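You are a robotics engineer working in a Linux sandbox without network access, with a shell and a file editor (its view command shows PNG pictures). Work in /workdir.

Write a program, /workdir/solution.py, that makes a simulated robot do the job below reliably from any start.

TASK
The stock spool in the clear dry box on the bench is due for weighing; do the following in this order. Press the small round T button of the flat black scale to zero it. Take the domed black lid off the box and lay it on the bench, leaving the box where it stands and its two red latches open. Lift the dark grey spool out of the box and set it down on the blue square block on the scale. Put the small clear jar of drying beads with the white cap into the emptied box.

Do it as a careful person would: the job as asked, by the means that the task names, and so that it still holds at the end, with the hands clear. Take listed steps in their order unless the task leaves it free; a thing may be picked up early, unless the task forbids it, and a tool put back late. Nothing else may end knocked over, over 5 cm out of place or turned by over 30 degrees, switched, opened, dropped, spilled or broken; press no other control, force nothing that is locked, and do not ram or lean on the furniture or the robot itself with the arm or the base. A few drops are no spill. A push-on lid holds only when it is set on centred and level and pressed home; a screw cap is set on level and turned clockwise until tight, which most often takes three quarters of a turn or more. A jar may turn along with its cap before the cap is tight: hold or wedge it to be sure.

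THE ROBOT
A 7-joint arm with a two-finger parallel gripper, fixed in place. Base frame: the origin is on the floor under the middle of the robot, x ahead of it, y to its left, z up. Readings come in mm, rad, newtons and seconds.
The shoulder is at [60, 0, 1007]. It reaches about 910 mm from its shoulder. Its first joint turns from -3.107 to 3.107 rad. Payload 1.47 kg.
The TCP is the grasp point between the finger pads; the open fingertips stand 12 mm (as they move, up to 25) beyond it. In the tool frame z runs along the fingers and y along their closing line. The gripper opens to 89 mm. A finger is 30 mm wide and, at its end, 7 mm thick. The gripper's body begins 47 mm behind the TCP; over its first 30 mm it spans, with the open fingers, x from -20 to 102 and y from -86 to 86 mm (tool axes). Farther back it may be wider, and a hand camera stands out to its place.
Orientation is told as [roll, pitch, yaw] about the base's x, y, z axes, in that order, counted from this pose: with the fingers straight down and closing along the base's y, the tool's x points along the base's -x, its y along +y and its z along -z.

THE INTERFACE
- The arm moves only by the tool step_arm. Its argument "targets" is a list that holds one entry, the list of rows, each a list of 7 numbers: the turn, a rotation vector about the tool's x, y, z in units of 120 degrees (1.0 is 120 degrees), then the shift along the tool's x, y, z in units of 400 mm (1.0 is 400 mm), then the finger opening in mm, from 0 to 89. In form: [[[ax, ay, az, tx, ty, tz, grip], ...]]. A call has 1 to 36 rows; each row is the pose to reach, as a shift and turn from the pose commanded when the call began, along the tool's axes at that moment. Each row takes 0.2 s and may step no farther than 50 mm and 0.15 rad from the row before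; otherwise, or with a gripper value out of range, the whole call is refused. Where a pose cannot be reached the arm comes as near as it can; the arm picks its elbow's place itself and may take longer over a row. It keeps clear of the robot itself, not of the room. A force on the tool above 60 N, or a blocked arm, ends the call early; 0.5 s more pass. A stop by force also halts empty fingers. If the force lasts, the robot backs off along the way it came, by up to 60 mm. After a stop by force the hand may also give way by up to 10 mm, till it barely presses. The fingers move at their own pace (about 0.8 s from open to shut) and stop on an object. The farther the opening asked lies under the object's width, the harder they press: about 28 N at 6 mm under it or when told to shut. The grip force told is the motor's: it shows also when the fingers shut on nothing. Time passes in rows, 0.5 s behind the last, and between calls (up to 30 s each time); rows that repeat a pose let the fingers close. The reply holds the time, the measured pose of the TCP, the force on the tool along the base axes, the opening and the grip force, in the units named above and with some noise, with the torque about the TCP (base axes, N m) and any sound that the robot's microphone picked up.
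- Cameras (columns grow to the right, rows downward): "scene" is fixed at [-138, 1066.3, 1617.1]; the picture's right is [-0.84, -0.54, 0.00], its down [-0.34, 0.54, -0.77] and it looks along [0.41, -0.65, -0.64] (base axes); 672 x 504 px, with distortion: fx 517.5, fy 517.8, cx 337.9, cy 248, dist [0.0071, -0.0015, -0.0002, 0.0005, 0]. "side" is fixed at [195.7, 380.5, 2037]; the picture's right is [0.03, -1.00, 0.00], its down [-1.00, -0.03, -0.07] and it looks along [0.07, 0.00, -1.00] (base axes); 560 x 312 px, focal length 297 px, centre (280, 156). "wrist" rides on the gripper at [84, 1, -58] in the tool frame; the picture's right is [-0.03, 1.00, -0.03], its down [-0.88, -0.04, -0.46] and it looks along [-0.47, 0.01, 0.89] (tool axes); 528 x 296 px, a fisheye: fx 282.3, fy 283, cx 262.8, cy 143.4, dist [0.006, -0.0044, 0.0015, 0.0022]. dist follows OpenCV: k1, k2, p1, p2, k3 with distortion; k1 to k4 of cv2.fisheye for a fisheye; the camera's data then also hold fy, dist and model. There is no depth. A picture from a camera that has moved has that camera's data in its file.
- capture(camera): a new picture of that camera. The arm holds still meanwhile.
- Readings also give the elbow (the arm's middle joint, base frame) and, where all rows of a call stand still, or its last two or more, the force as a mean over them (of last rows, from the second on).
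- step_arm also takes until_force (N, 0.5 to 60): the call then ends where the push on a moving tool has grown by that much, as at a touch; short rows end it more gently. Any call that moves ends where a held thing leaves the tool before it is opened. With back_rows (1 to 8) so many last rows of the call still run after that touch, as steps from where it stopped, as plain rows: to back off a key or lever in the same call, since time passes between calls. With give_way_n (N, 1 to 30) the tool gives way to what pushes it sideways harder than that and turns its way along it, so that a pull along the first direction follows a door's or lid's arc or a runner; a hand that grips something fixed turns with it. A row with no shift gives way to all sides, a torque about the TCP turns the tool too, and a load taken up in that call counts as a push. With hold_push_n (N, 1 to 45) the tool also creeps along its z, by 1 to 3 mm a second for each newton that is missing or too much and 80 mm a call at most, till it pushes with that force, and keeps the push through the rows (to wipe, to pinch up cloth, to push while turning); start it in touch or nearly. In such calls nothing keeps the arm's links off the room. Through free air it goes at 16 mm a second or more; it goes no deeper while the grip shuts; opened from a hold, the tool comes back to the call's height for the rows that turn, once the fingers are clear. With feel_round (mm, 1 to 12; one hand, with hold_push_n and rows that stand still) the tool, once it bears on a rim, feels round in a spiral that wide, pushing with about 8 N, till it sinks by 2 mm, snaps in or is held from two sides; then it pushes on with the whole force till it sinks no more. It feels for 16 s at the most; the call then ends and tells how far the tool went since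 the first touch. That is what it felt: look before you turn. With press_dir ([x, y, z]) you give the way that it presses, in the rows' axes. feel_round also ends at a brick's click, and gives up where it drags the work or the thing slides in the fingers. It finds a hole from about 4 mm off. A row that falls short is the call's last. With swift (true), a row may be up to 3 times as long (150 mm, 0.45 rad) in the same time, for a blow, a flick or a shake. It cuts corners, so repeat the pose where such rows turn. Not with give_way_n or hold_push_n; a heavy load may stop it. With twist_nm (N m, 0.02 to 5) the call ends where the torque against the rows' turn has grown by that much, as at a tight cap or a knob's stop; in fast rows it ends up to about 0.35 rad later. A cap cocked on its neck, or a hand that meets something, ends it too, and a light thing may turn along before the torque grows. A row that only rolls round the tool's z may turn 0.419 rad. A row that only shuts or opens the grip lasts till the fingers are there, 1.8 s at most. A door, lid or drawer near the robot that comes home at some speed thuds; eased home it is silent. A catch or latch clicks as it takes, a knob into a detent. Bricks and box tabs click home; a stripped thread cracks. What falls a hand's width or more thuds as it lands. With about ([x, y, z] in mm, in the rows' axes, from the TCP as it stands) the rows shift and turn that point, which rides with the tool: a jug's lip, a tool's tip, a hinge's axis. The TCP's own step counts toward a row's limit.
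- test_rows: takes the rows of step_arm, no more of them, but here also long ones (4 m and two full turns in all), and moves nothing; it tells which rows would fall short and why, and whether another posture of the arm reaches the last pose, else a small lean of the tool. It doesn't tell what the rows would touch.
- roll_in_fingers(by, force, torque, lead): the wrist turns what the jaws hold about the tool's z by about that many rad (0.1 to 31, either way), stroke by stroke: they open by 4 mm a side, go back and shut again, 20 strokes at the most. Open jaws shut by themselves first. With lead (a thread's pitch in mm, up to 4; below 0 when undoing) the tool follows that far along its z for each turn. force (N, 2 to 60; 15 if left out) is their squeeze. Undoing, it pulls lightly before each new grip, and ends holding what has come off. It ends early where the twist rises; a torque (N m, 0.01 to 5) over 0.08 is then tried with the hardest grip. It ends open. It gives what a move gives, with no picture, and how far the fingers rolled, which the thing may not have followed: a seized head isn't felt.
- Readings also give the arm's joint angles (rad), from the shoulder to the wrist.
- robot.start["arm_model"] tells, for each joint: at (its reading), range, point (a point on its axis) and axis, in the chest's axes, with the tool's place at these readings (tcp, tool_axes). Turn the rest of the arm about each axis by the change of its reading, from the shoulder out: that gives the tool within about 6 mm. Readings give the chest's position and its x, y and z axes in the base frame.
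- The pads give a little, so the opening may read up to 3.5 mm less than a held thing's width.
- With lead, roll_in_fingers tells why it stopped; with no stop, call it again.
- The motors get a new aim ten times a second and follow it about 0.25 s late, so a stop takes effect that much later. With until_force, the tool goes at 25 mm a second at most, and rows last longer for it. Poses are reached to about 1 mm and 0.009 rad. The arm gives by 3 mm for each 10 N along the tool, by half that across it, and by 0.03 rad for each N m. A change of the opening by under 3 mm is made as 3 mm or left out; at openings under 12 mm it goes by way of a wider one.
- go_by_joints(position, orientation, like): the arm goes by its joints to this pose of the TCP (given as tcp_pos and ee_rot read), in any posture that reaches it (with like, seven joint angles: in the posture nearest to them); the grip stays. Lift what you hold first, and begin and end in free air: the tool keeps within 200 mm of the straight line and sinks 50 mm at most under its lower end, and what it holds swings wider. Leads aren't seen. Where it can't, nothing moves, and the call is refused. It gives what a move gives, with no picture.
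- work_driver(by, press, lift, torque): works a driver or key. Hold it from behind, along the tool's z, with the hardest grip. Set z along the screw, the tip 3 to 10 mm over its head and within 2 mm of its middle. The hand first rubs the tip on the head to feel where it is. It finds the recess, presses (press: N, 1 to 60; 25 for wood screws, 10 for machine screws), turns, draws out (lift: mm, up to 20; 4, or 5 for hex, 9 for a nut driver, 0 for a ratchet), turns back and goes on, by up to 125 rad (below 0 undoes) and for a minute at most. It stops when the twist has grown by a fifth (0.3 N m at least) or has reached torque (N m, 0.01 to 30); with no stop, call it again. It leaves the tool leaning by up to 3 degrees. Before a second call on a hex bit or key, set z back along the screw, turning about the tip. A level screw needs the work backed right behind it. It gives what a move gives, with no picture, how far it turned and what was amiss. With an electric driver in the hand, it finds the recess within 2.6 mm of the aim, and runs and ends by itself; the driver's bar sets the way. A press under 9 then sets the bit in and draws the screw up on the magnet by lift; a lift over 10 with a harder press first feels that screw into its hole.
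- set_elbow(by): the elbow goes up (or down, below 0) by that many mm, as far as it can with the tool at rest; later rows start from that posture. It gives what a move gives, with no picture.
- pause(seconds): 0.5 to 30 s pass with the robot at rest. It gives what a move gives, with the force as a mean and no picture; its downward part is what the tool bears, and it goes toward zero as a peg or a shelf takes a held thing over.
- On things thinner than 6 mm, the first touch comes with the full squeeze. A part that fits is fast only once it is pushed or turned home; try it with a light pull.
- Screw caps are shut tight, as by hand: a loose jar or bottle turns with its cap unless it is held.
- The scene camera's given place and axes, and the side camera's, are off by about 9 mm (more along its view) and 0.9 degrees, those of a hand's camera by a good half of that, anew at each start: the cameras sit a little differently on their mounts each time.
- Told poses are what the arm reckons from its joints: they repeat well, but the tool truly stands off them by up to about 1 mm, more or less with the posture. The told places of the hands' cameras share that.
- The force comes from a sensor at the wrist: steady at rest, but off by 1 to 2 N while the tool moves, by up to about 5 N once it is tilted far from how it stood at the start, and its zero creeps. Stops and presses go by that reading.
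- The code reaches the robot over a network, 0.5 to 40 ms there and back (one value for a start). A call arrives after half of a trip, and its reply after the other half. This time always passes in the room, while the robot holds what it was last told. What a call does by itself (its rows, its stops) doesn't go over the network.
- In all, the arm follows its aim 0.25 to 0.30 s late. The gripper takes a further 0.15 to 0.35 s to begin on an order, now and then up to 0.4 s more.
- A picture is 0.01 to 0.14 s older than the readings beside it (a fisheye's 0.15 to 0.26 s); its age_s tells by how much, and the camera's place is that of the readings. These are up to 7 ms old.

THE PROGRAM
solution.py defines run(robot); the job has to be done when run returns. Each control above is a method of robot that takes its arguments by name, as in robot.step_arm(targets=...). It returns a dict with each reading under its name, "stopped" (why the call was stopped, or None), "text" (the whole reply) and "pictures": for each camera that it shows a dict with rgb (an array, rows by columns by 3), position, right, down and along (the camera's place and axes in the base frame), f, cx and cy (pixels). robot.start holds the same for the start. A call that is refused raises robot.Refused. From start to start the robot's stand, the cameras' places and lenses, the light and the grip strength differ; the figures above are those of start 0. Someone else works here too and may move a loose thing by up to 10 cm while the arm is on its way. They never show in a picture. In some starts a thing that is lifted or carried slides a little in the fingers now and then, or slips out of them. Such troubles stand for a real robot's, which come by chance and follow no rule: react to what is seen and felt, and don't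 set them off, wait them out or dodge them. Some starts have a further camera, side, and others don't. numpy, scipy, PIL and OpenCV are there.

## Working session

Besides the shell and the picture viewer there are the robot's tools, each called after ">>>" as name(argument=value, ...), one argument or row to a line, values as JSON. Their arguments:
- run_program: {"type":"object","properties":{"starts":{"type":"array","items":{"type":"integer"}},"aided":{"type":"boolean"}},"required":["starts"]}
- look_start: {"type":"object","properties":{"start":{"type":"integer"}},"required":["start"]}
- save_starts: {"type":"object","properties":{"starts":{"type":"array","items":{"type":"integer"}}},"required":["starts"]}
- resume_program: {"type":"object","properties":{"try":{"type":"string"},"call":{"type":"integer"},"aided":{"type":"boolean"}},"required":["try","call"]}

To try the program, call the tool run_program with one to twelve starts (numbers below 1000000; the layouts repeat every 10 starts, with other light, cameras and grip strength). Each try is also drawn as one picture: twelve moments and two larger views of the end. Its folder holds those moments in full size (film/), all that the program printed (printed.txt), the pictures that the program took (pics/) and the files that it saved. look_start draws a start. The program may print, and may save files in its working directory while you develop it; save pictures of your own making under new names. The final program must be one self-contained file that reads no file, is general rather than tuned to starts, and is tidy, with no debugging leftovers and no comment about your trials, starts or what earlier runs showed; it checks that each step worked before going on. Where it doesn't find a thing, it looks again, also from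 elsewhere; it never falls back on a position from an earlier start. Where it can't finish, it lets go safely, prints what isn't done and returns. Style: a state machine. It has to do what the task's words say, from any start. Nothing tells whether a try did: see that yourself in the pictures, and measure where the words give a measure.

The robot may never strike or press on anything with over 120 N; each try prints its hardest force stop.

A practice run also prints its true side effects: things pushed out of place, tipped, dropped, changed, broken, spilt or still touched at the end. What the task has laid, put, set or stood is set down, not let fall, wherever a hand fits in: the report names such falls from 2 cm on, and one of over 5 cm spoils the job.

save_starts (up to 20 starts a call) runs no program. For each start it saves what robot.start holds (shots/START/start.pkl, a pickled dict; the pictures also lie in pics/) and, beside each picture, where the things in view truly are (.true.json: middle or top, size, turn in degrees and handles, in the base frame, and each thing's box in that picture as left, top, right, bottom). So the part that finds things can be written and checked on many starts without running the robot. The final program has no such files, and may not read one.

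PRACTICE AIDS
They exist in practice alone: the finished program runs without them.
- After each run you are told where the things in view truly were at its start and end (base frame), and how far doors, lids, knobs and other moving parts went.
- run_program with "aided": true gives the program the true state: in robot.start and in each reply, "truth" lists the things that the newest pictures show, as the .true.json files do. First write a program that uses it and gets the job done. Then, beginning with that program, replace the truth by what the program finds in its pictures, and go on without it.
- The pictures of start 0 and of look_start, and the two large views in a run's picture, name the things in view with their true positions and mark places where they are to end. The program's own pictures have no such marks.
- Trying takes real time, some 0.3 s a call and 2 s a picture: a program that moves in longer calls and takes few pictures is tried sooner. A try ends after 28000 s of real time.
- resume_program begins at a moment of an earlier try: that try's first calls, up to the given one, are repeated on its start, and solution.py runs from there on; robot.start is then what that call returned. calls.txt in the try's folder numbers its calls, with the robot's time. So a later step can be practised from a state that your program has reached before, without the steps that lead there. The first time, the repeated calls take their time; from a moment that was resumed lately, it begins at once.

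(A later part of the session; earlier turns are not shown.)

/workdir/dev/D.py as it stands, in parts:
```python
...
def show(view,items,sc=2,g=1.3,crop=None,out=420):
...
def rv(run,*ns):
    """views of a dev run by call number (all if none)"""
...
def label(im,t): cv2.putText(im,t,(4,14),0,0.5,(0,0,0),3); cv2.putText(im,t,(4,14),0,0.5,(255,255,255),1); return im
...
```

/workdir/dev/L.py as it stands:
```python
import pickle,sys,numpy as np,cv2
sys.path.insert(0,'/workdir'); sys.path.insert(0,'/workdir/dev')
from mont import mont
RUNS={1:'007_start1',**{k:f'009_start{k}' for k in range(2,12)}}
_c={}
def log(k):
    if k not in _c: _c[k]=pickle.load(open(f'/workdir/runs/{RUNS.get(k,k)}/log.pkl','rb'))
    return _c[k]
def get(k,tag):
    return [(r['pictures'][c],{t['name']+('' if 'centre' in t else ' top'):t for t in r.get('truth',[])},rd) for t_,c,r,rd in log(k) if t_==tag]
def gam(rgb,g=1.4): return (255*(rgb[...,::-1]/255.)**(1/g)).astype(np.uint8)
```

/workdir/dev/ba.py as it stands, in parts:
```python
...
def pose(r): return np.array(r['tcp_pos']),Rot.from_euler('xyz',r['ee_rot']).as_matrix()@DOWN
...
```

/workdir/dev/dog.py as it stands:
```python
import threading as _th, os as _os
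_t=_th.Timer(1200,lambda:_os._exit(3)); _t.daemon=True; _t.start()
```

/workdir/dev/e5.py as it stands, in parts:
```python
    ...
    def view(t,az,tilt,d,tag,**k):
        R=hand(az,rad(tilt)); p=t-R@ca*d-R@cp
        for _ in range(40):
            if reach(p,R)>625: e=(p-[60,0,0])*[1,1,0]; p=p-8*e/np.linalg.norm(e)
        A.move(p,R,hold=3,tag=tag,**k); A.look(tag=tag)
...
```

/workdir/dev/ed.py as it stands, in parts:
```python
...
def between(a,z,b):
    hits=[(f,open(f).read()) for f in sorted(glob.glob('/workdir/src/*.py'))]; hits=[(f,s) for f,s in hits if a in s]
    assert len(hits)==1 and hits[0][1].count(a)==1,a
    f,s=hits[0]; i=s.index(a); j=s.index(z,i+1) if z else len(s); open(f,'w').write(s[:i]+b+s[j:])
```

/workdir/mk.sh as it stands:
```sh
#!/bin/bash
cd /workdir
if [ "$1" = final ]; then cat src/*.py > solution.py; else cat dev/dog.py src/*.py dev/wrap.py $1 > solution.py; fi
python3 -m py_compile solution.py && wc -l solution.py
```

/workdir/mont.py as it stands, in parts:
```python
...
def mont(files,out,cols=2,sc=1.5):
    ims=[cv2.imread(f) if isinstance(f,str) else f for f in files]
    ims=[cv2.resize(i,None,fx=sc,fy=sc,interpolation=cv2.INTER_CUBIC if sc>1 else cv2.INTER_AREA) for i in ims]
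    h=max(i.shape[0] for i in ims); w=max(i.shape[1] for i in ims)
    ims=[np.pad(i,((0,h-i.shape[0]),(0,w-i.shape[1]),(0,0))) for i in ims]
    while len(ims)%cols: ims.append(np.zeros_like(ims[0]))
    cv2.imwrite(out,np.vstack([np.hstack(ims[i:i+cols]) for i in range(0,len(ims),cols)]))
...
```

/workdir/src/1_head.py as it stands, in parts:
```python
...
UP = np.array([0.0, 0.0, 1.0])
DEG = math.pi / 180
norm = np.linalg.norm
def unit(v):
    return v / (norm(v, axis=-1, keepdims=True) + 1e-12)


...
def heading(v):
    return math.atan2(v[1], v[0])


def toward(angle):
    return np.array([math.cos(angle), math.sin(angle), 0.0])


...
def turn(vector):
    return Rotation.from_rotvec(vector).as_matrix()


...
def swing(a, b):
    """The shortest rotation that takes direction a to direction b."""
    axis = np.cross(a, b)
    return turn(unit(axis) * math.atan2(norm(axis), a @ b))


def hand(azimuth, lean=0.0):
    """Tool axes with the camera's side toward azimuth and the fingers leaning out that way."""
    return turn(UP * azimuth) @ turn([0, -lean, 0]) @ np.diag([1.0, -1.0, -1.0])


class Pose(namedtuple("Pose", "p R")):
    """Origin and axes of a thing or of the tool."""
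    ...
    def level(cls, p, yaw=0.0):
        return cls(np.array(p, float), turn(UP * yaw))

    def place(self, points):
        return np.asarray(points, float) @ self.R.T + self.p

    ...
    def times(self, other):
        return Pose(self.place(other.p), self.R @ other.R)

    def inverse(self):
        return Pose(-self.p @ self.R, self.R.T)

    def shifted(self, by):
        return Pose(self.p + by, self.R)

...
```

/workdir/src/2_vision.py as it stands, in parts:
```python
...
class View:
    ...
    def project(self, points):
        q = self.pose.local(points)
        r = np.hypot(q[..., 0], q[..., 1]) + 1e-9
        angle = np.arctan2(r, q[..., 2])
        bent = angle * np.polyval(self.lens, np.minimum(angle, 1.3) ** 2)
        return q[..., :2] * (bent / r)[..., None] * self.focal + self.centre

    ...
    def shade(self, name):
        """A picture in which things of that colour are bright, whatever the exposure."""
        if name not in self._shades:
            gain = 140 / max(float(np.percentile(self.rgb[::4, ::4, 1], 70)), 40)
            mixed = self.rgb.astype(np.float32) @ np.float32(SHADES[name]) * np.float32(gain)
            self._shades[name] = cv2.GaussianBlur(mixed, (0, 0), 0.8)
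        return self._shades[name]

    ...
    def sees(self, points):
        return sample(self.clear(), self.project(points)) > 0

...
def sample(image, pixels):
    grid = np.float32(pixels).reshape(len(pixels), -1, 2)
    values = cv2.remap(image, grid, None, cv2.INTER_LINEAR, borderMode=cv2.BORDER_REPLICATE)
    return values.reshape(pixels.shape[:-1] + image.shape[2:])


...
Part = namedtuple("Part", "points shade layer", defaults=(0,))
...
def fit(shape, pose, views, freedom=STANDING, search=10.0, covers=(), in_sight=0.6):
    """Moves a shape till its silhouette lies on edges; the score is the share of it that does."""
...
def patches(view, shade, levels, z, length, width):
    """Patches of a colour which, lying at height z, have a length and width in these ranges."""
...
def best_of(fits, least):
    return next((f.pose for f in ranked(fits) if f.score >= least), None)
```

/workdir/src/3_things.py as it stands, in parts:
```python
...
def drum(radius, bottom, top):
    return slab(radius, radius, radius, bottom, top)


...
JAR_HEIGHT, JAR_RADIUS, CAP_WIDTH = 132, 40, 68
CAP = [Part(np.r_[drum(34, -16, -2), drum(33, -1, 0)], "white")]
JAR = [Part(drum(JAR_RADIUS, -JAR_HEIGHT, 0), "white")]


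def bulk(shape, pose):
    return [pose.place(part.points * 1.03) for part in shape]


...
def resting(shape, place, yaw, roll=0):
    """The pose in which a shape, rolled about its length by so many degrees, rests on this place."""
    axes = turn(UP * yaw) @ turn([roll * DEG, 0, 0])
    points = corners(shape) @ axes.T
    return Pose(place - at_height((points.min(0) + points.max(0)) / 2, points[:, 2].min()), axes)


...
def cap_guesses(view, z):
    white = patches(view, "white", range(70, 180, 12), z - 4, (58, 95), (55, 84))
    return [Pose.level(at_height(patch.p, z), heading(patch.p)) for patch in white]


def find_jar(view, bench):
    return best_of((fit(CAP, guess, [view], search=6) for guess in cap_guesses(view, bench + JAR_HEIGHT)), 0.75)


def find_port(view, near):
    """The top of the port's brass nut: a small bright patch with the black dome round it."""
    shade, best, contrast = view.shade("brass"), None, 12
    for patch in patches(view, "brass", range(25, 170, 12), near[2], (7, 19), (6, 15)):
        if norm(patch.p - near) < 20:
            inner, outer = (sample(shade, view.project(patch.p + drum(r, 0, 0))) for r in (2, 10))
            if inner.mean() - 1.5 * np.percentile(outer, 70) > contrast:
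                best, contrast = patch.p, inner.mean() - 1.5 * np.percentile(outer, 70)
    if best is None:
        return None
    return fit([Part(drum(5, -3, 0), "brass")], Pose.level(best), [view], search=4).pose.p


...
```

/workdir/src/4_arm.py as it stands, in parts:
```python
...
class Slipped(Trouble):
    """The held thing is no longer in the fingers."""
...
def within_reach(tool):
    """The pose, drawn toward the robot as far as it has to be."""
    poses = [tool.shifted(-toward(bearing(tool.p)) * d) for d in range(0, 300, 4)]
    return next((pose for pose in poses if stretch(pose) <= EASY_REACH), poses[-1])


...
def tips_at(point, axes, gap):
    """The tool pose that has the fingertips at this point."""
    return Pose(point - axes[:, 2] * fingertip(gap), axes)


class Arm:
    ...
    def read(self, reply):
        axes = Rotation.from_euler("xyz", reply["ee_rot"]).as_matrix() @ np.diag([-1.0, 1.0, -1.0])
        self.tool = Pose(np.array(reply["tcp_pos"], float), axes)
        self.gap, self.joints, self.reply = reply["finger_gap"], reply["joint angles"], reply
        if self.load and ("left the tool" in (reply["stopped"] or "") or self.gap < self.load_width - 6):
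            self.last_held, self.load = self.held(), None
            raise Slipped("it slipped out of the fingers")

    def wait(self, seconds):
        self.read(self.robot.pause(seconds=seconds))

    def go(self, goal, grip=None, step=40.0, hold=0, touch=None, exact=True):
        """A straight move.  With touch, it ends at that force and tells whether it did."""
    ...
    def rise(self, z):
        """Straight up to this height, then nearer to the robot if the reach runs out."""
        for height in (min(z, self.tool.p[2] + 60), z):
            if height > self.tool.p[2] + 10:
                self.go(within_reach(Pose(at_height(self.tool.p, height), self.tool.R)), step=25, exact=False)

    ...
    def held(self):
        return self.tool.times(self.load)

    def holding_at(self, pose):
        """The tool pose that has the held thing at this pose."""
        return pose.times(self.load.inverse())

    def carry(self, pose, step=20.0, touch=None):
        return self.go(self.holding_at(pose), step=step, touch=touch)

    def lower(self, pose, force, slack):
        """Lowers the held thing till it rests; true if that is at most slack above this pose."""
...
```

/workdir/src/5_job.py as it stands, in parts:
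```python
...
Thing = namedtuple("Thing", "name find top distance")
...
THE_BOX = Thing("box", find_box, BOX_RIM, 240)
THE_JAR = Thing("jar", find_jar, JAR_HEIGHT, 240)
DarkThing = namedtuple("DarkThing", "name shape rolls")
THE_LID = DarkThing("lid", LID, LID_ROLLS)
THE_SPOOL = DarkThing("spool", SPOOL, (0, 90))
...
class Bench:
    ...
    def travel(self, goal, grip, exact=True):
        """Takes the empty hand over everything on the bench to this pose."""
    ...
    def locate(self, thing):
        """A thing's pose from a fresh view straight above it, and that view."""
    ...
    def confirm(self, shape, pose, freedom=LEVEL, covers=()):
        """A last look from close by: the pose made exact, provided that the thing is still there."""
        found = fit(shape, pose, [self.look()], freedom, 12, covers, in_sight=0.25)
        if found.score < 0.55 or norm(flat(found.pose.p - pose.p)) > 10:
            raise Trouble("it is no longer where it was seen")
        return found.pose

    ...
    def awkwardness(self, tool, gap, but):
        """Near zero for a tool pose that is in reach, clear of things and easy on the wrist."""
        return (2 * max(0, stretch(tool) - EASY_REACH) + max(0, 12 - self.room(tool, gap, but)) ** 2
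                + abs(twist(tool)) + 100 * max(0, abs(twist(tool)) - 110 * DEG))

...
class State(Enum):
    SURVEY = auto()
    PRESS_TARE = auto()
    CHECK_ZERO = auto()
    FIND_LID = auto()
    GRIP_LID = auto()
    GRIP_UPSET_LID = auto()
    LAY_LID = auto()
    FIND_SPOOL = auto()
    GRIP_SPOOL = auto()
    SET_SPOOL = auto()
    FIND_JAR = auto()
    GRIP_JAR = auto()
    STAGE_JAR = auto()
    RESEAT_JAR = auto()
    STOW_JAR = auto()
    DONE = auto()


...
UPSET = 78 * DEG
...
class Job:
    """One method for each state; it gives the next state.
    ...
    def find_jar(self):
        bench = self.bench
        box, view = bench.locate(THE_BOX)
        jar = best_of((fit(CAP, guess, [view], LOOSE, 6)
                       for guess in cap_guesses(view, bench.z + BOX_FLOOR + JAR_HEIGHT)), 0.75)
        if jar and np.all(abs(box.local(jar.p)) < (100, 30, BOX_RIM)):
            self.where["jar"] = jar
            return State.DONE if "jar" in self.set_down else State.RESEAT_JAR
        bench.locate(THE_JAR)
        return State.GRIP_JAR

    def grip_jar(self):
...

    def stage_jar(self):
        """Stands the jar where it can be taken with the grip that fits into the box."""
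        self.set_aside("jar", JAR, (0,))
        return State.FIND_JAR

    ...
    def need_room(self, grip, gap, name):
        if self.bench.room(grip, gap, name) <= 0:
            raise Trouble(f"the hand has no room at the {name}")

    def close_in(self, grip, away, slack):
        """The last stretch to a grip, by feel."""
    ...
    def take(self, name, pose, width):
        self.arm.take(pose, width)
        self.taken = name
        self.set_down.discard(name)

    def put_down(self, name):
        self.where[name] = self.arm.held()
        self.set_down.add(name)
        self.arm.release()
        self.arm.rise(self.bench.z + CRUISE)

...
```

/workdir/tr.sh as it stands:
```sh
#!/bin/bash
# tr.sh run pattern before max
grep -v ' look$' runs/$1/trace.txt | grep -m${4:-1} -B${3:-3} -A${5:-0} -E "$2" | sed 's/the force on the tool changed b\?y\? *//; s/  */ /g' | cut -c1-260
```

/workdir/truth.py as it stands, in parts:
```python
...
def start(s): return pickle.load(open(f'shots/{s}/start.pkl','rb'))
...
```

View /workdir/v/m.png

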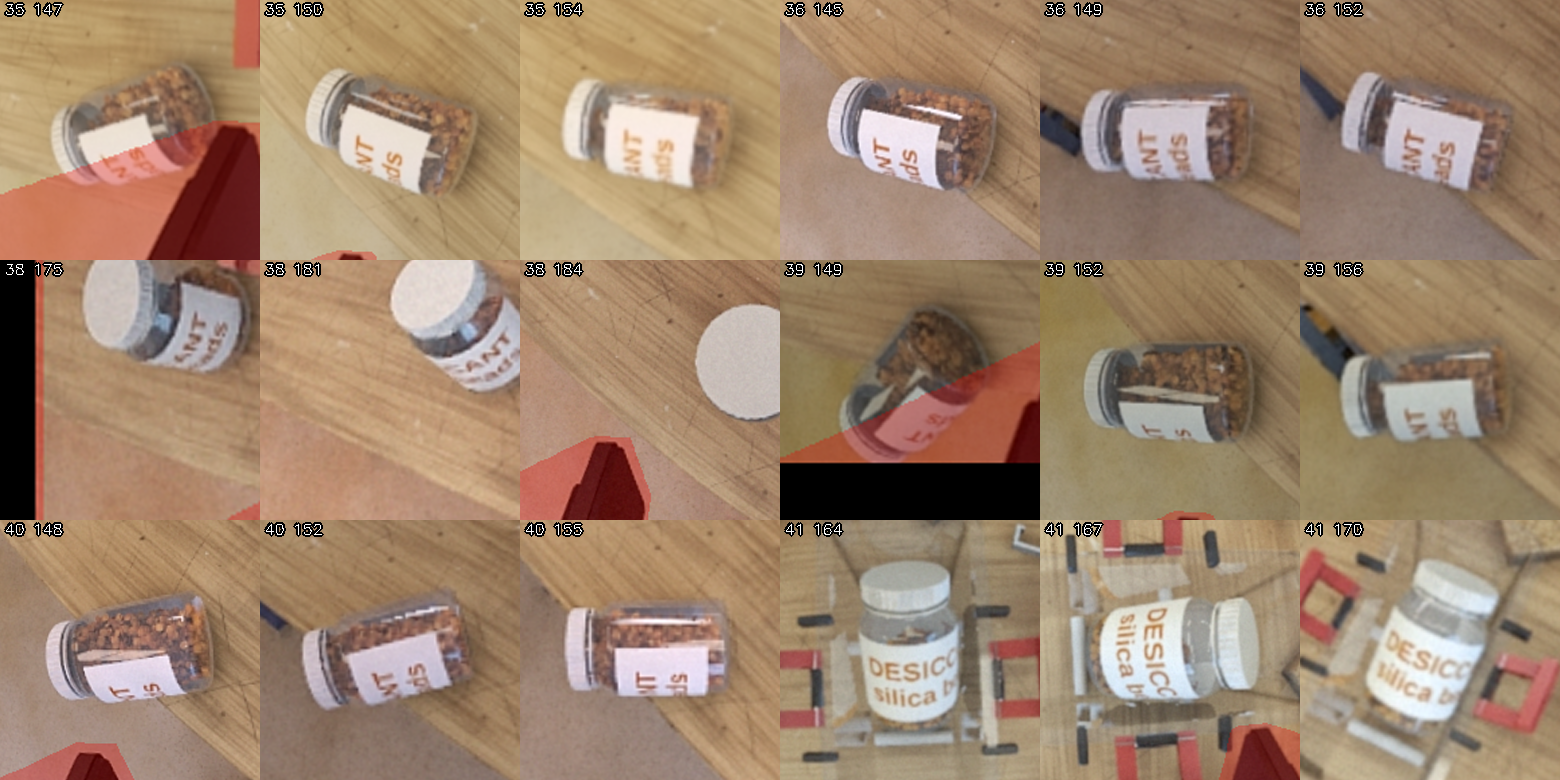

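```bash
cd /workdir && cat > /tmp/e.py <<'E'
import sys; sys.path.insert(0,'dev'); from ed import *
between('def find_jar(view, bench):','def find_port','''def find_lying_jar(view, bench):
    """Its cap shows as a white band, with the beads and the label on the side that is busier."""
    busy = cv2.morphologyEx(view.shade("white"), cv2.MORPH_GRADIENT, np.ones((7, 7)))
    body = np.mgrid[-28:29:8, 0:1, -120:-30:8].reshape(3, -1).T
    fits = []
    for patch in patches(view, "white", range(70, 180, 12), bench + JAR_RADIUS, (56, 84), (10, 60)):
        for yaw in (patch.yaw, patch.yaw + math.pi):
            axes = resting(JAR, patch.p, yaw, 90).R
            found = fit(CAP, Pose(patch.p + 8 * axes[:, 2], axes), [view], search=6, covers=bulk(NECK, Pose(patch.p + 8 * axes[:, 2], axes)))
            inside, beyond = (np.median(sample(busy, view.project(found.pose.place(k * body)))) for k in (1, -0.5))
            if inside > max(25, 1.5 * beyond):
                fits.append(found)
    return best_of(fits, 0.7)


def find_jar(view, bench):
    upright = [fit(CAP, guess, [view], search=6) for guess in cap_guesses(view, bench + JAR_HEIGHT)]
    return best_of(upright, 0.75) or find_lying_jar(view, bench)


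''')
rep('''JAR = [Part(drum(JAR_RADIUS, -JAR_HEIGHT, 0), "white")]''','''JAR = [Part(drum(JAR_RADIUS, -JAR_HEIGHT, 0), "white")]
NECK = [Part(drum(30, -JAR_HEIGHT, -20), "white")]''')
E
python3 /tmp/e.py; cat > /tmp/a.py <<'E'
exec(open('/workdir/dev/D.py').read())
np.set_printoptions(precision=0,suppress=True)
ims=[]
for k in (35,36,38,39,40):
    vs=[v for v in rv(f'026_start{k}','find_jar')]; c=np.array(vs[-1].T['desiccant jar']['centre']); l=np.array(vs[-1].T['jar lid']['centre']); u=unit(l-c); top=l+7.5*u
    o=str(k); vs=[v for v in vs if v.T['desiccant jar']['tilt']>80][:12]; n=0
    for v in vs:
        f=find_jar(v,v.z); vis=v.sees(l[None])[0]
        o+=f" | {'-' if not vis else 'MISS'}" if f is None else f" | {norm(f.p-top):.0f},{math.acos(np.clip(f.R[:,2]@u,-1,1))/DEG:.0f}d"
        if vis and n<4: n+=1; ims.append(label(show(v,[(CAP,f or Pose(top,resting(JAR,top,heading(u)+math.pi/2,90).R))],crop=(l,75),out=220,g=1.1),f'{k} {v.n} {f is not None}'))
    print(o)
mont(ims,'v/m.png',7,1.0)
E
python3 /tmp/a.py
```

```text
35 | MISS | 2,1d | 2,2d | 2,1d | 2,1d | 2,1d | 2,1d | 2,1d | 893,121d | - | - | 747,80d
36 | - | 1,2d | 1,1d | 0,1d | 1,5d | 1,0d | 0,0d | 1,0d | MISS | MISS | - | -
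38 | 785,78d | 2,1d | MISS | 2,1d | 2,4d | - | MISS | 2,1d | 924,89d | - | - | 784,77d
39 | - | MISS | 2,2d | 2,2d | 2,3d | 2,1d | 2,1d | 2,1d | 5,9d | 992,28d | 999,35d | -
40 | - | 0,0d | 2,2d | 3,1d | 1,0d | 0,0d | 1,0d | 1,0d | 2,5d | - | 948,14d | -
```

View /workdir/v/m.png

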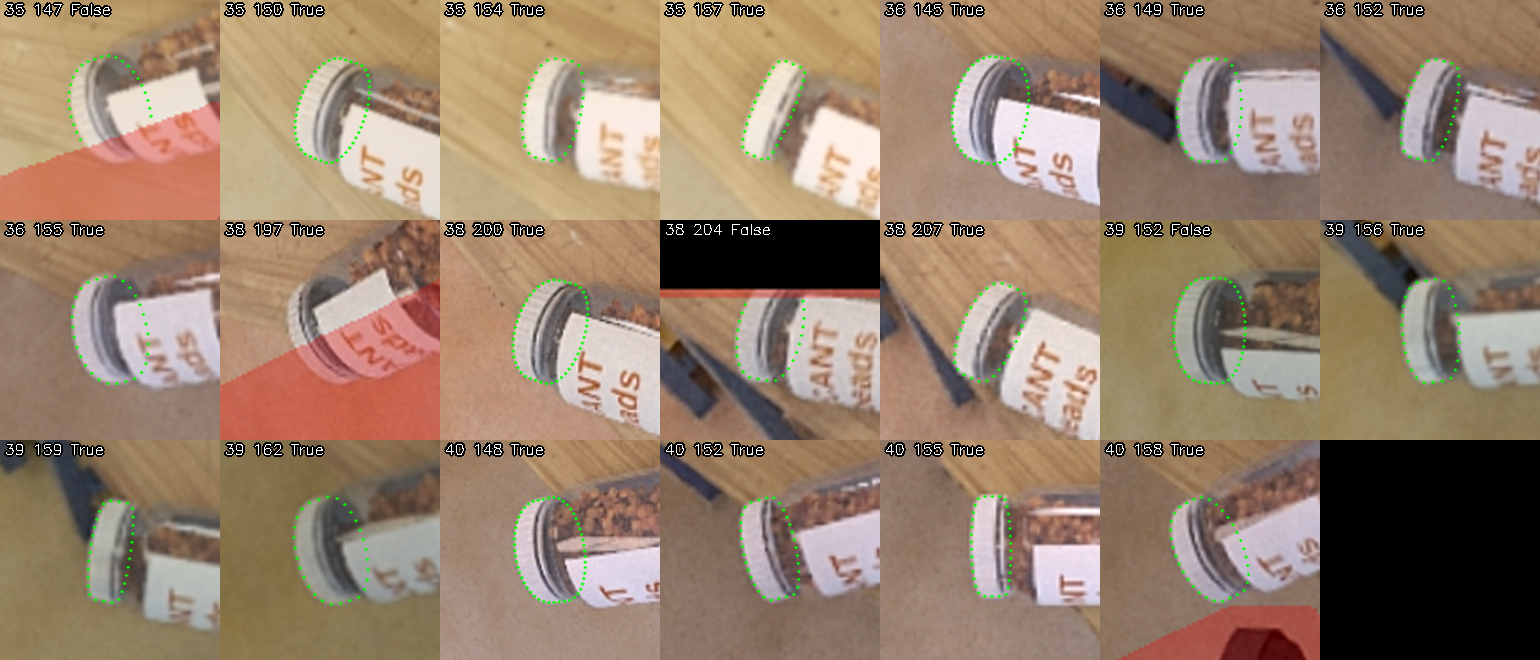

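```bash
cd /workdir && cat > /tmp/a.py <<'E'
exec(open('/workdir/dev/D.py').read())
np.set_printoptions(precision=0,suppress=True,linewidth=200)
ims=[]; S={True:[],False:[]}
body = np.mgrid[-28:29:8, 0:1, -120:-30:8].reshape(3, -1).T
for k in (35,36,37,38,39,40,41):
    vs=rv(f'026_start{k}','find_jar')[2:16]+rv(f'026_start{k}','survey')
    for v in vs:
        f=find_lying_jar(v,v.z)
        if f is None or 'jar lid' not in v.T: continue
        ok=norm(f.p-v.T['jar lid']['centre'])<20; px=v.project(f.place(body))
        busy = cv2.morphologyEx(v.shade("white"), cv2.MORPH_GRADIENT, np.ones((7, 7)))
        S[ok].append([np.percentile(sample(busy,px),20),np.median(sample(busy,px)),np.median(sample(busy,v.project(f.place(-.5*body)))),np.percentile(sample(v.shade('red'),px),85),np.percentile(sample(v.shade('green'),px),85),np.percentile(sample(v.shade('grey'),px),15),np.percentile(sample(v.shade('blue'),px),20),np.percentile(sample(v.shade('blue'),px),90)])
        if not ok: ims.append(show(v,[(CAP,f)],crop=(f.p,140),out=150,g=1.1))
print(np.percentile(S[True],[0,10,50,90,100],axis=0)); print(np.array(S[False]))
mont(ims,'v/m.png',10,1.0)
E
python3 /tmp/a.py
```

```text
[[ 10.  27.   5. -24. -15.  79. -57. -22.]
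 [ 15.  41.   7. -17. -14.  91. -56. -19.]
 [ 31.  65.   8.  -8.  -3. 103. -48.   1.]
 [ 47.  88.  20.   2.   5. 124. -35.   7.]
 [ 58.  97.  32.   4.   6. 144. -27.   8.]]
[[  33.   53.   13.   -0.    2.   21.  -32.  -12.]
 [   7.   30.    9.  -13.   -2.   30.   -0.   84.]
 [   2.   37.   13.  -22.    3.  101.  -29.   -2.]
 [   7.   36.   15.  -18.    5.   48.  -37.    1.]
 [   4.   55.   11.  -14.   -7.   93.  -14.   10.]
 [   4.   48.   15.  -28.  -10.   97.   -5.   25.]
 [  42.   56.   28.   -3.   -2.  100.  -60.  -29.]
 [  40.   60.   12.   -9.   -2.  108.  -60.  -26.]
 [  42.   60.    8.  -12.   -3.  116.  -58.  -22.]
 [  44.   62.    9.  -14.   -3.  112.  -55.  -23.]
 [  44.   59.    7.  -18.   -3.  113.  -53.  -22.]
 [  15.   28.   15.   -6.    0.   70.  -59.   45.]
 [  13.   39.    5.  -28.    1.   70.  -34.   31.]
 [  13.   27.   12.   -9.   -3.   20.    8.   72.]
 [  40.   58.   25.   -4.   -2.  111.  -64.  -29.]
 [  40.   61.   12.   -7.   -2.  112.  -61.  -27.]
 [   1.   26.   11.  -21.   -3.  107.  -29.    3.]
 [  16.   53.   14.  101.   -2.  101. -140.  -23.]
 [   5.   34.   16.  -25.   -2.   99.  -18.   13.]
 [  14.   28.   17.   -8.   -3.   17.   11.   77.]
 [  24.   33.   20.  -58.    8.  120.    0.    3.]
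 [  23.   36.    6.  -49.    8.   97.   -1.    2.]
 [  31.   36.   21.  -47.   -2.  124.   -3.    2.]
 [  33.   60.    8.  -43.    3.  125.  -24.   18.]
 [  16.   56.    8.  -41.    3.  124.  -24.   21.]
 [  37.   54.   10.  -46.    3.  131.  -24.   13.]
 [  35.   51.   20.  -43.    4.  128.  -26.   11.]
 [  11.   39.   18.   -2.    2.    7.   -3.   27.]
 [  47.   78.   12.   60.    1.   86.  -75.   16.]
 [  15.   40.    7.  -13.   -1.   20.   14.   29.]
 [  17.   59.    8.  -44.    3.  124.  -22.   21.]
 [  35.   52.   12.  -49.    3.  132.  -18.   15.]
 [   3.   27.    9.  -32.    5.  101.   -6.   10.]]
```

View /workdir/v/m.png

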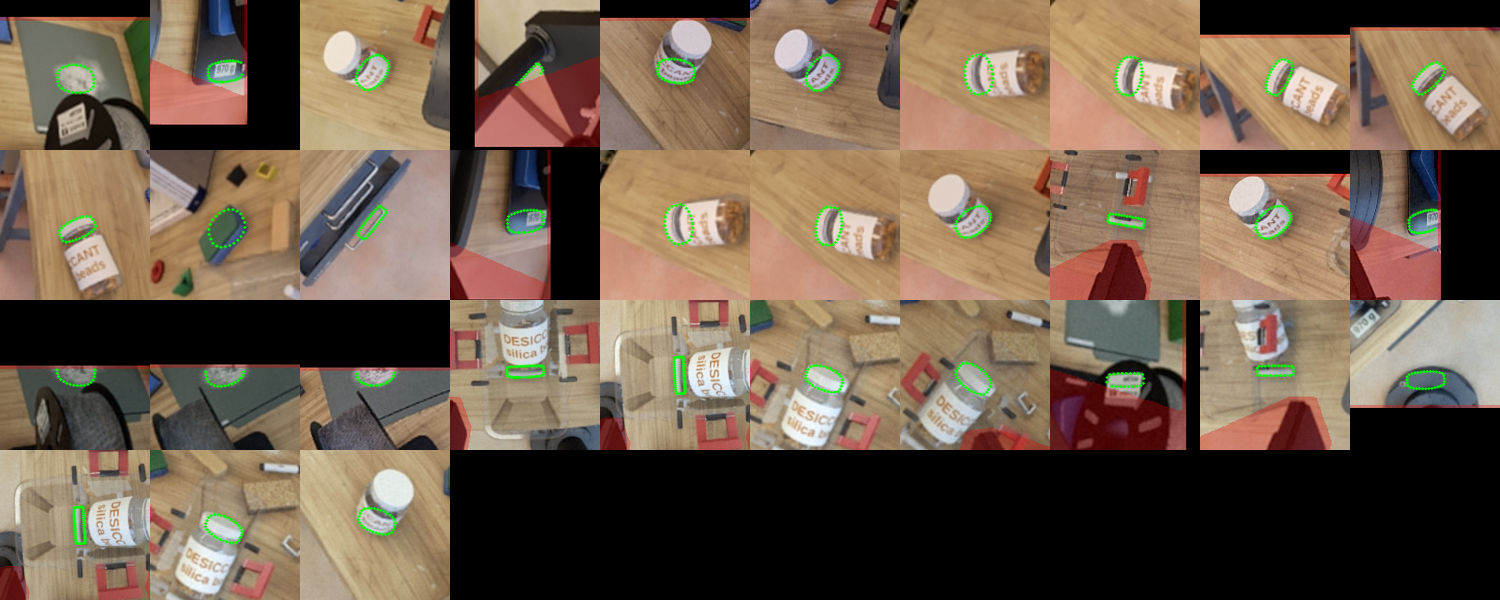

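```bash
cd /workdir && cat > /tmp/e.py <<'E'
import sys; sys.path.insert(0,'dev'); from ed import *
between('def find_lying_jar(view, bench):','def find_port','''def find_jar(view, bench):
    return best_of((fit(CAP, guess, [view], search=6) for guess in cap_guesses(view, bench + JAR_HEIGHT)), 0.75)


def find_jar_any_way_up(view, bench):
    """On its side, the jar shows a white band with the pale, speckled beads and label behind it."""
    speckle = cv2.morphologyEx(view.shade("white"), cv2.MORPH_GRADIENT, np.ones((7, 7)))
    speckle *= (view.shade("grey") > 50) & (view.shade("red") < 35)
    body = np.mgrid[-28:29:8, 0:1, -120:-30:8].reshape(3, -1).T
    lying = []
    for patch in patches(view, "white", range(70, 180, 12), bench + JAR_RADIUS, (56, 84), (10, 60)):
        for yaw in (patch.yaw, patch.yaw + math.pi):
            guess = Pose(patch.p, resting(JAR, patch.p, yaw, 90).R).times(Pose.level(8 * UP))
            found = fit(CAP, guess, [view], search=6, covers=bulk(NECK, guess))
            behind, ahead = (sample(speckle, view.project(found.pose.place(k * body))) for k in (1, -0.5))
            if np.percentile(behind, 30) > max(15, np.median(ahead)) and np.mean(behind > 0) > 0.9:
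                lying.append(found)
    return find_jar(view, bench) or best_of(lying, 0.7)


''')
rep('''THE_JAR = Thing("jar", find_jar, JAR_HEIGHT, 240)
''','''THE_JAR = Thing("jar", find_jar, JAR_HEIGHT, 240)
THE_LOST_JAR = THE_JAR._replace(find=find_jar_any_way_up)
''')
rep('''    STAGE_JAR = auto()
''','''    RIGHT_JAR = auto()
    STAGE_JAR = auto()
''')
rep('''        bench.locate(THE_JAR)
        return State.GRIP_JAR
''','''        jar, _ = bench.locate(THE_JAR if self.visits[State.FIND_JAR] == 1 else THE_LOST_JAR)
        return State.GRIP_JAR if jar.tilt < UPSET else State.RIGHT_JAR
''')
rep('''    def stage_jar(self):''','''    def right_jar(self):
        """A jar on its side is taken by its cap and stood up over the edge of its foot."""
        def raised(angle):
            edge = Pose.level([0, -JAR_RADIUS, -JAR_HEIGHT])
            return jar.times(Pose(edge.p, turn([-angle * DEG, 0, 0]))).times(edge.inverse())

        arm, bench, jar = self.arm, self.bench, self.where["jar"]
        turns = [turn(UP * a * DEG) @ hand(0, lean * DEG) @ turn(UP * flip)
                 for a in (-118, -104, -90, -76, -62) for lean in (35, 50, 65, 80, 95) for flip in (0, math.pi)]
        hold = min((tips_at(13 * axes[:, 2] - 5 * UP, axes, CAP_WIDTH) for axes in turns),
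                   key=lambda h: sum(bench.awkwardness(raised(angle).times(h), 82, "jar") for angle in (0, 45, 90)))
        self.need_room(jar.times(hold), 82, "jar")
        back = -jar.times(hold).R[:, 2]
        bench.travel(jar.times(hold).shifted(back * 60), grip=82, exact=False)
        jar = bench.confirm(CAP, jar, covers=bulk(NECK, jar))
        self.close_in(jar.times(hold), back * 35, slack=6)
        self.take("jar", jar, CAP_WIDTH)
        for angle in range(15, 91, 15):
            arm.carry(raised(angle).shifted(UP * 4), step=12)
        arm.lower(raised(90), 3, slack=10)
        self.put_down("jar")
        return State.FIND_JAR

    def stage_jar(self):''')
E
python3 /tmp/e.py; cat > dev/jaronly.py <<'E'

def _pt(self):
    self.visits[State.FIND_JAR]=1; self.where['jar']=self.where['box'].times(Pose.level([0,180,132]))
    return State.FIND_JAR
Job.press_tare=_pt
E
./mk.sh dev/jaronly.py; for k in 35 36 38 39 40; do grep -A2 "TROUBLE stow" runs/026_start$k/trace.txt | tail -1 | cut -c1-50; done
```

```text
1400 solution.py
   145 231.1 [ 356  461 1160] st 482 F [-0.1, -0.3
   140 227.5 [ 285  578 1164] st 527 F [-0.2, -0.2
   194 289.1 [  21  688 1143] st 628 F [0.2, -0.1,
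   146 229.5 [ 154  689 1132] st 628 F [-0.3, 0.1,
   143 223.7 [ 210  532 1165] st 494 F [0.1, 0.1, 
```

```bash
cd /workdir && cat > dev/topple.py <<'E'

Job.press_tare=lambda self: State.FIND_JAR
def _st(self):
    arm=self.arm; _S[0]='stow_jar'
    if self.visits[State.STOW_JAR]>1: return State.DONE
    rng=np.random.default_rng(int(arm.robot.start['pictures']['wrist']['rgb'].sum())); j=arm.held()
    d=toward(self.where['box'].yaw+rng.uniform(-30,100)*DEG)
    arm.go(within_reach(arm.holding_at(Pose(j.p+d*40-UP*10,swing(UP,unit(UP+0.6*d))@j.R))),step=15,exact=False)
    arm.last_held,arm.load=arm.held(),None; arm.go(arm.tool,89,hold=3); arm.rise(self.bench.z+280); arm.wait(3)
    raise Slipped('toppled')
Job.stow_jar=_st
E
./mk.sh dev/topple.py
```

```text
1406 solution.py
```

>>> run_program(
  starts=[0,1,3,5,7],
  aided=true,
)

```text
start 0: the program ran to its end; ended at 94 s after 71 calls; force stops 0; side effects: none; picture: runs/027_start0/film.png
truly, at the start (base frame, mm): kitchen scale tare button middle [568.0, 154.0, 872.0], slid to -0.0 (shut 0.0, open 2.0); rear dry box middle [242.0, 579.0, 940.0], turned -41.0 degrees; filament spool middle [242.0, 579.0, 961.0], turned 49.0 degrees; weighing riser top [599.0, 290.0, 901.0], turned -63.0 degrees; desiccant jar middle [21.0, 705.0, 917.0], turned -41.0 degrees; rear dry box lid middle [242.0, 579.0, 1056.0], turned -41.0 degrees; rear dry box right latch middle [302.0, 527.0, 1033.0], turned to 60.0 degrees (shut 0.0, open 60.0); rear dry box left latch middle [182.0, 631.0, 1033.0], turned to 60.0 degrees (shut 0.0, open 60.0); jar lid middle [21.0, 705.0, 977.0], turned -41.0 degrees
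truly, at the end (base frame, mm): kitchen scale tare button middle [568.0, 154.0, 872.0], slid to -0.0 (shut 0.0, open 2.0); rear dry box middle [242.0, 579.0, 940.0], turned -41.0 degrees; filament spool middle [242.0, 579.0, 961.0], turned 49.0 degrees; weighing riser top [599.0, 290.0, 901.0], turned -63.0 degrees; desiccant jar middle [7.0, 614.0, 917.0], turned -39.0 degrees; jar lid middle [7.0, 614.0, 977.0], turned -39.0 degrees; rear dry box left latch middle [182.0, 631.0, 1033.0], turned to 60.0 degrees (shut 0.0, open 60.0); rear dry box lid middle [242.0, 579.0, 1056.0], turned -41.0 degrees; rear dry box right latch middle [302.0, 527.0, 1033.0], turned to 60.0 degrees (shut 0.0, open 60.0); sponge middle [164.0, 856.0, 869.0]
truly, parts that move: kitchen scale tare button slides from 0 (shut) to 2 (open) mm: -0 at the start, -0 to -0 on the way, -0 at the end; rear dry box right latch turns from 0 (shut) to 60 (open) degrees: 60 at the start, 60 to 60 on the way, 60 at the end; rear dry box left latch turns from 0 (shut) to 60 (open) degrees: 60 at the start, 60 to 60 on the way, 60 at the end
smooth

start 1: the program ran to its end; ended at 97 s after 71 calls; force stops 0; side effects: none; picture: runs/027_start1/film.png
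truly, at the start (base frame, mm): kitchen scale tare button middle [545.0, 60.0, 867.0], slid to -0.0 (shut 0.0, open 2.0); rear dry box middle [304.0, 538.0, 935.0], turned -52.0 degrees; filament spool middle [304.0, 538.0, 956.0], turned 39.0 degrees; weighing riser top [604.0, 148.0, 896.0], turned -42.0 degrees; desiccant jar middle [110.0, 703.0, 912.0], turned -52.0 degrees; rear dry box right latch middle [353.0, 475.0, 1028.0], turned to 60.0 degrees (shut 0.0, open 60.0); rear dry box lid middle [304.0, 538.0, 1051.0], turned -52.0 degrees
truly, at the end (base frame, mm): kitchen scale tare button middle [545.0, 60.0, 867.0], slid to -0.0 (shut 0.0, open 2.0); rear dry box middle [304.0, 538.0, 935.0], turned -52.0 degrees; filament spool middle [304.0, 538.0, 956.0], turned 39.0 degrees; weighing riser top [604.0, 148.0, 896.0], turned -42.0 degrees; desiccant jar middle [106.0, 558.0, 912.0], turned -50.0 degrees; jar lid middle [106.0, 558.0, 972.0], turned -50.0 degrees; rear dry box left latch middle [255.0, 600.0, 1028.0], turned to 60.0 degrees (shut 0.0, open 60.0); rear dry box lid middle [304.0, 538.0, 1051.0], turned -52.0 degrees; rear dry box right latch middle [353.0, 475.0, 1028.0], turned to 60.0 degrees (shut 0.0, open 60.0); sponge middle [313.0, 817.0, 864.0]
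truly, parts that move: kitchen scale tare button slides from 0 (shut) to 2 (open) mm: -0 at the start, -0 to -0 on the way, -0 at the end; rear dry box right latch turns from 0 (shut) to 60 (open) degrees: 60 at the start, 60 to 60 on the way, 60 at the end; rear dry box left latch turns from 0 (shut) to 60 (open) degrees: 60 at the start, 60 to 60 on the way, 60 at the end; dryer start key slides from 0 (shut) to 2 (open) mm: -0 at the start, -0 to -0 on the way, -0 at the end
smooth

start 3: the program ran to its end; ended at 245 s after 219 calls; force stops 0; side effects: none; picture: runs/027_start3/film.png
truly, at the start (base frame, mm): kitchen scale tare button middle [598.0, 102.0, 866.0], slid to -0.0 (shut 0.0, open 2.0); rear dry box middle [304.0, 549.0, 934.0], turned -45.0 degrees; filament spool middle [304.0, 549.0, 954.0], turned 45.0 degrees; weighing riser top [642.0, 230.0, 894.0], turned 98.0 degrees; desiccant jar middle [92.0, 691.0, 911.0], turned -45.0 degrees
truly, at the end (base frame, mm): kitchen scale tare button middle [598.0, 102.0, 866.0], slid to -0.0 (shut 0.0, open 2.0); rear dry box middle [304.0, 549.0, 934.0], turned -45.0 degrees; filament spool middle [304.0, 549.0, 954.0], turned 45.0 degrees; weighing riser top [642.0, 230.0, 894.0], turned 98.0 degrees; desiccant jar middle [-133.0, 354.0, 36.0], turned -49.0 degrees; rear dry box top [304.0, 549.0, 857.0], turned -45.0 degrees; weighing riser middle [642.0, 230.0, 880.0], turned 102.0 degrees
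truly, parts that move: kitchen scale tare button slides from 0 (shut) to 2 (open) mm: -0 at the start, -0 to -0 on the way, -0 at the end; rear dry box right latch turns from 0 (shut) to 60 (open) degrees: 60 at the start, 60 to 60 on the way, 60 at the end; rear dry box left latch turns from 0 (shut) to 60 (open) degrees: 60 at the start, 60 to 60 on the way, 60 at the end
Not done: putting the jar into the box (the jar was not found).
TROUBLE find_jar Trouble('the jar was not found') | TROUBLE find_jar Trouble('the jar was not found') | TROUBLE find_jar Trouble('the jar was not found') | TROUBLE find_jar Trouble('the jar was not found') | TROUBLE find_jar Trouble('the jar was not found')

start 5: the program ran to its end; ended at 90 s after 69 calls; force stops 0; side effects: none; picture: runs/027_start5/film.png
truly, at the start (base frame, mm): kitchen scale tare button middle [629.0, 50.0, 864.0], slid to -0.0 (shut 0.0, open 2.0); rear dry box middle [366.0, 516.0, 932.0], turned -49.0 degrees; filament spool middle [366.0, 516.0, 953.0], turned 41.0 degrees; weighing riser top [679.0, 180.0, 893.0], turned -48.0 degrees; desiccant jar middle [164.0, 672.0, 909.0], turned -49.0 degrees; rear dry box top [366.0, 516.0, 855.0], turned -49.0 degrees; rear dry box lid middle [366.0, 516.0, 1048.0], turned -49.0 degrees; rear dry box right latch middle [418.0, 456.0, 1025.0], turned to 60.0 degrees (shut 0.0, open 60.0); rear dry box left latch middle [314.0, 576.0, 1025.0], turned to 60.0 degrees (shut 0.0, open 60.0)
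truly, at the end (base frame, mm): kitchen scale tare button middle [629.0, 50.0, 864.0], slid to -0.0 (shut 0.0, open 2.0); rear dry box middle [366.0, 516.0, 932.0], turned -49.0 degrees; filament spool middle [366.0, 516.0, 953.0], turned 41.0 degrees; weighing riser top [679.0, 180.0, 893.0], turned -48.0 degrees; desiccant jar middle [132.0, 629.0, 909.0], turned -38.0 degrees; rear dry box top [366.0, 516.0, 855.0], turned -49.0 degrees; jar lid middle [132.0, 629.0, 969.0], turned -38.0 degrees; rear dry box left latch middle [314.0, 576.0, 1025.0], turned to 60.0 degrees (shut 0.0, open 60.0); rear dry box lid middle [366.0, 516.0, 1048.0], turned -49.0 degrees; rear dry box right latch middle [418.0, 456.0, 1025.0], turned to 60.0 degrees (shut 0.0, open 60.0); sponge middle [324.0, 794.0, 862.0]; printed bracket middle [195.0, 905.0, 865.0], turned -9.0 degrees; nail brush middle [434.0, 778.0, 862.0], turned -85.0 degrees
truly, parts that move: kitchen scale tare button slides from 0 (shut) to 2 (open) mm: -0 at the start, -0 to -0 on the way, -0 at the end; rear dry box right latch turns from 0 (shut) to 60 (open) degrees: 60 at the start, 60 to 60 on the way, 60 at the end; rear dry box left latch turns from 0 (shut) to 60 (open) degrees: 60 at the start, 60 to 60 on the way, 60 at the end
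smooth

start 7: the program ran to its end; ended at 234 s after 217 calls; force stops 0; side effects: none; picture: runs/027_start7/film.png
truly, at the start (base frame, mm): kitchen scale tare button middle [635.0, 170.0, 875.0], slid to -0.0 (shut 0.0, open 2.0); rear dry box middle [305.0, 592.0, 943.0], turned -41.0 degrees; filament spool middle [305.0, 592.0, 963.0], turned 50.0 degrees; weighing riser top [652.0, 300.0, 903.0], turned -144.0 degrees; desiccant jar middle [83.0, 717.0, 920.0], turned -41.0 degrees; rear dry box top [305.0, 592.0, 866.0], turned -41.0 degrees; rear dry box lid middle [305.0, 592.0, 1059.0], turned -41.0 degrees; rear dry box left latch middle [245.0, 644.0, 1036.0], turned to 60.0 degrees (shut 0.0, open 60.0); rear dry box right latch middle [365.0, 540.0, 1036.0], turned to 60.0 degrees (shut 0.0, open 60.0); jar lid middle [83.0, 717.0, 980.0], turned -41.0 degrees
truly, at the end (base frame, mm): kitchen scale tare button middle [635.0, 170.0, 875.0], slid to -0.0 (shut 0.0, open 2.0); rear dry box middle [305.0, 592.0, 943.0], turned -41.0 degrees; filament spool middle [305.0, 592.0, 963.0], turned 50.0 degrees; weighing riser top [652.0, 300.0, 903.0], turned -144.0 degrees; desiccant jar middle [-12.0, 485.0, 45.0], turned -43.0 degrees; rear dry box top [305.0, 592.0, 866.0], turned -41.0 degrees
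truly, parts that move: kitchen scale tare button slides from 0 (shut) to 2 (open) mm: -0 at the start, -0 to -0 on the way, -0 at the end; rear dry box left latch turns from 0 (shut) to 60 (open) degrees: 60 at the start, 60 to 60 on the way, 60 at the end; rear dry box right latch turns from 0 (shut) to 60 (open) degrees: 60 at the start, 60 to 60 on the way, 60 at the end
Not done: putting the jar into the box (the jar was not found).
TROUBLE find_jar Trouble('the jar was not found') | TROUBLE find_jar Trouble('the jar was not found') | TROUBLE find_jar Trouble('the jar was not found') | TROUBLE find_jar Trouble('the jar was not found') | TROUBLE find_jar Trouble('the jar was not found')
```

```bash
cd /workdir && for k in 0 1 5 3 7; do grep STATE runs/027_start$k/trace.txt | cut -c7- | tr '\n' ' '; echo; done; ./tr.sh 027_start1 "STATE grip_jar" 0 1 16 | cut -c1-200
```

```text
survey find_jar grip_jar find_jar grip_jar withdraw 
survey find_jar grip_jar find_jar grip_jar withdraw 
survey find_jar grip_jar find_jar grip_jar withdraw 
survey find_jar grip_jar find_jar find_jar find_jar find_jar find_jar withdraw 
survey find_jar grip_jar find_jar find_jar find_jar find_jar find_jar withdraw 
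STATE grip_jar
 39 52.6 [ 110 682 1028] st 570 F [-0.7, 0.5, 0.5] g 86.1 
 40 53.6 [ 110 682 1028] st 570 F [-0.4, 0.2, 0.1] g 86.1 
 42 54.5 [ 110 688 1013] st 569 F [-0.1, 0.1, 0.3] g 86.1 
 43 57.5 [111 700 980] st 570 F [-0.2, -0.2, 0.3] g 86.1 u3 
 44 59.6 [111 700 980] st 570 F [-0.7, -0.4, 0.7] g 68.0 
 45 61.1 [ 112 699 1005] st 578 F [-0.1, 0.2, -1.8] g 68.0 [jar in hand [-21. -2. 65.] tilt 0]
 46 63.3 [ 97 614 997] st 630 F [-0.1, -0.1, -1.9] g 68.0 [jar in hand [-21. -1. 65.] tilt 31]
 47 65.0 [ 98 613 996] st 629 F [-0.2, 0.0, 0.0] g 88.7 <jar moved [ -1. -23. -23.] tilt 5.0>
 48 66.1 [ 96 585 1056] st 629 F [-0.3, -0.4, -0.3] g 88.7 <jar moved [ 5. -1. -2.] tilt 1.0>
 49 67.5 [ 93 537 1128] st 627 F [-0.3, 0.1, -0.4] g 88.7 
 50 71.0 [ 93 537 1127] st 628 F [-0.4, 0.2, 0.2] g 88.7 
STATE find_jar
 51 73.1 [ 263 512 1166] st 495 F [0.0, -0.2, -0.1] g 88.7 
 52 74.0 [ 262 512 1165] st 493 F [-0.1, -0.1, 0.1] g 88.7 
 54 76.0 [ 86 569 1123] st 463 F [-0.2, -0.1, 0.0] g 88.7 
 55 76.9 [ 87 567 1122] st 460 F [-0.3, -0.2, 0.3] g 88.7 
```

```bash
cd /workdir && ./mk.sh dev/jaronly.py
```

```text
1400 solution.py
```

>>> resume_program(
  try="026_start36",
  call=141,
  aided=true,
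)

```text
start 36: the program ran to its end; ended at 552 s after 275 calls; force stops 0; side effects: none; picture: runs/028_start36/film.png
truly, at the start (base frame, mm): kitchen scale tare button middle [640.0, 186.0, 874.0], slid to -0.0 (shut 0.0, open 2.0); rear dry box middle [318.0, 613.0, 942.0], turned -42.0 degrees; filament spool middle [318.0, 613.0, 963.0], turned 49.0 degrees; weighing riser top [683.0, 307.0, 903.0], turned 90.0 degrees; desiccant jar middle [98.0, 742.0, 919.0], turned -42.0 degrees; rear dry box top [318.0, 613.0, 865.0], turned -42.0 degrees; rear dry box right latch middle [377.0, 561.0, 1035.0], turned to 60.0 degrees (shut 0.0, open 60.0); rear dry box lid middle [318.0, 613.0, 1058.0], turned -42.0 degrees; rear dry box left latch middle [259.0, 666.0, 1035.0], turned to 60.0 degrees (shut 0.0, open 60.0)
truly, at the end (base frame, mm): kitchen scale tare button middle [640.0, 186.0, 874.0], slid to -0.0 (shut 0.0, open 2.0); rear dry box middle [318.0, 613.0, 942.0], turned -42.0 degrees; filament spool middle [688.0, 312.0, 1003.0], turned -132.0 degrees; weighing riser top [683.0, 307.0, 903.0], turned 90.0 degrees; desiccant jar middle [2.0, 694.0, 895.0], turned -107.0 degrees; rear dry box top [318.0, 613.0, 865.0], turned -42.0 degrees; rear dry box left latch middle [259.0, 666.0, 1035.0], turned to 60.0 degrees (shut 0.0, open 60.0); jar lid middle [-55.0, 712.0, 895.0], turned -107.0 degrees
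truly, parts that move: kitchen scale tare button slides from 0 (shut) to 2 (open) mm: -0 at the start, -0 to 2 on the way, -0 at the end; rear dry box right latch turns from 0 (shut) to 60 (open) degrees: 60 at the start, 60 to 60 on the way, 60 at the end; rear dry box left latch turns from 0 (shut) to 60 (open) degrees: 60 at the start, 60 to 60 on the way, 60 at the end; tool drawer slides from 0 (shut) to 380 (open) mm: 0 at the start, 0 to 0 on the way, 0 at the end; spares drawer slides from 0 (shut) to 380 (open) mm: 0 at the start, 0 to 0 on the way, 0 at the end; dryer heat dial turns from -50 (shut) to 50 (open) degrees: -50 at the start, -50 to -50 on the way, -50 at the end
Not done: putting the jar into the box (the jar was not seen clearly).
TROUBLE find_jar Trouble('the jar was not seen clearly') | TROUBLE find_jar Trouble('the jar was not seen clearly') | TROUBLE find_jar Trouble('the jar was not seen clearly') | TROUBLE find_jar Trouble('the jar was not seen clearly') | TROUBLE find_jar Trouble('the jar was not seen clearly')
```

>>> resume_program(
  try="026_start38",
  call=196,
  aided=true,
)

```text
start 38: the program ran to its end; ended at 664 s after 331 calls; force stops 0; side effects: drybox3 lid was dropped, not set down; picture: runs/029_start38/film.png
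truly, at the start (base frame, mm): kitchen scale tare button middle [546.0, 225.0, 879.0], slid to -0.0 (shut 0.0, open 2.0); rear dry box middle [208.0, 640.0, 946.0], turned -39.0 degrees; filament spool middle [208.0, 640.0, 967.0], turned 51.0 degrees; weighing riser top [563.0, 347.0, 907.0], turned -94.0 degrees; desiccant jar middle [-17.0, 761.0, 923.0], turned -39.0 degrees; rear dry box top [208.0, 640.0, 869.0], turned -39.0 degrees; rear dry box right latch middle [269.0, 590.0, 1039.0], turned to 60.0 degrees (shut 0.0, open 60.0); weighing riser middle [563.0, 347.0, 892.0], turned -90.0 degrees; kitchen scale middle [558.0, 326.0, 868.0], turned -39.0 degrees
truly, at the end (base frame, mm): kitchen scale tare button middle [547.0, 224.0, 879.0], slid to -0.0 (shut 0.0, open 2.0); rear dry box middle [207.0, 640.0, 946.0], turned -40.0 degrees; filament spool middle [562.0, 340.0, 1007.0], turned 50.0 degrees; weighing riser top [567.0, 345.0, 907.0], turned -94.0 degrees; desiccant jar middle [-106.0, 744.0, 899.0], turned -103.0 degrees; rear dry box top [207.0, 640.0, 869.0], turned -40.0 degrees; rear dry box left latch middle [146.0, 691.0, 1039.0], turned to 60.0 degrees (shut 0.0, open 60.0); rear dry box right latch middle [268.0, 589.0, 1039.0], turned to 60.0 degrees (shut 0.0, open 60.0)
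truly, parts that move: kitchen scale tare button slides from 0 (shut) to 2 (open) mm: -0 at the start, -0 to 0.6 on the way, -0 at the end; rear dry box right latch turns from 0 (shut) to 60 (open) degrees: 60 at the start, 60 to 60 on the way, 60 at the end; rear dry box left latch turns from 0 (shut) to 60 (open) degrees: 60 at the start, 60 to 60 on the way, 60 at the end; tool drawer slides from 0 (shut) to 380 (open) mm: 43.9 at the start, 43.9 to 43.9 on the way, 43.9 at the end; spares drawer slides from 0 (shut) to 380 (open) mm: 0 at the start, 0 to 0 on the way, 0 at the end; dryer heat dial turns from -50 (shut) to 50 (open) degrees: -50 at the start, -50 to -50 on the way, -50 at the end; dryer start key slides from 0 (shut) to 2 (open) mm: -0 at the start, -0 to -0 on the way, -0 at the end
Not done: putting the jar into the box (the jar was not seen clearly).
TROUBLE find_jar Trouble('the jar was not seen clearly') | TROUBLE find_jar Trouble('the jar was not seen clearly') | TROUBLE find_jar Trouble('the jar was not seen clearly') | TROUBLE find_jar Trouble('the jar was not seen clearly') | TROUBLE find_jar Trouble('the jar was not seen clearly')
```

```bash
cd /workdir && for r in 028_start36 029_start38; do grep STATE runs/$r/trace.txt | cut -c7- | tr '\n' ' '; echo; ./tr.sh $r "STATE right_jar" 0 1 17 | cut -c1-170; done
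```

```text
survey find_jar find_jar find_jar find_jar find_jar withdraw 
survey find_jar find_jar find_jar find_jar find_jar withdraw 
```

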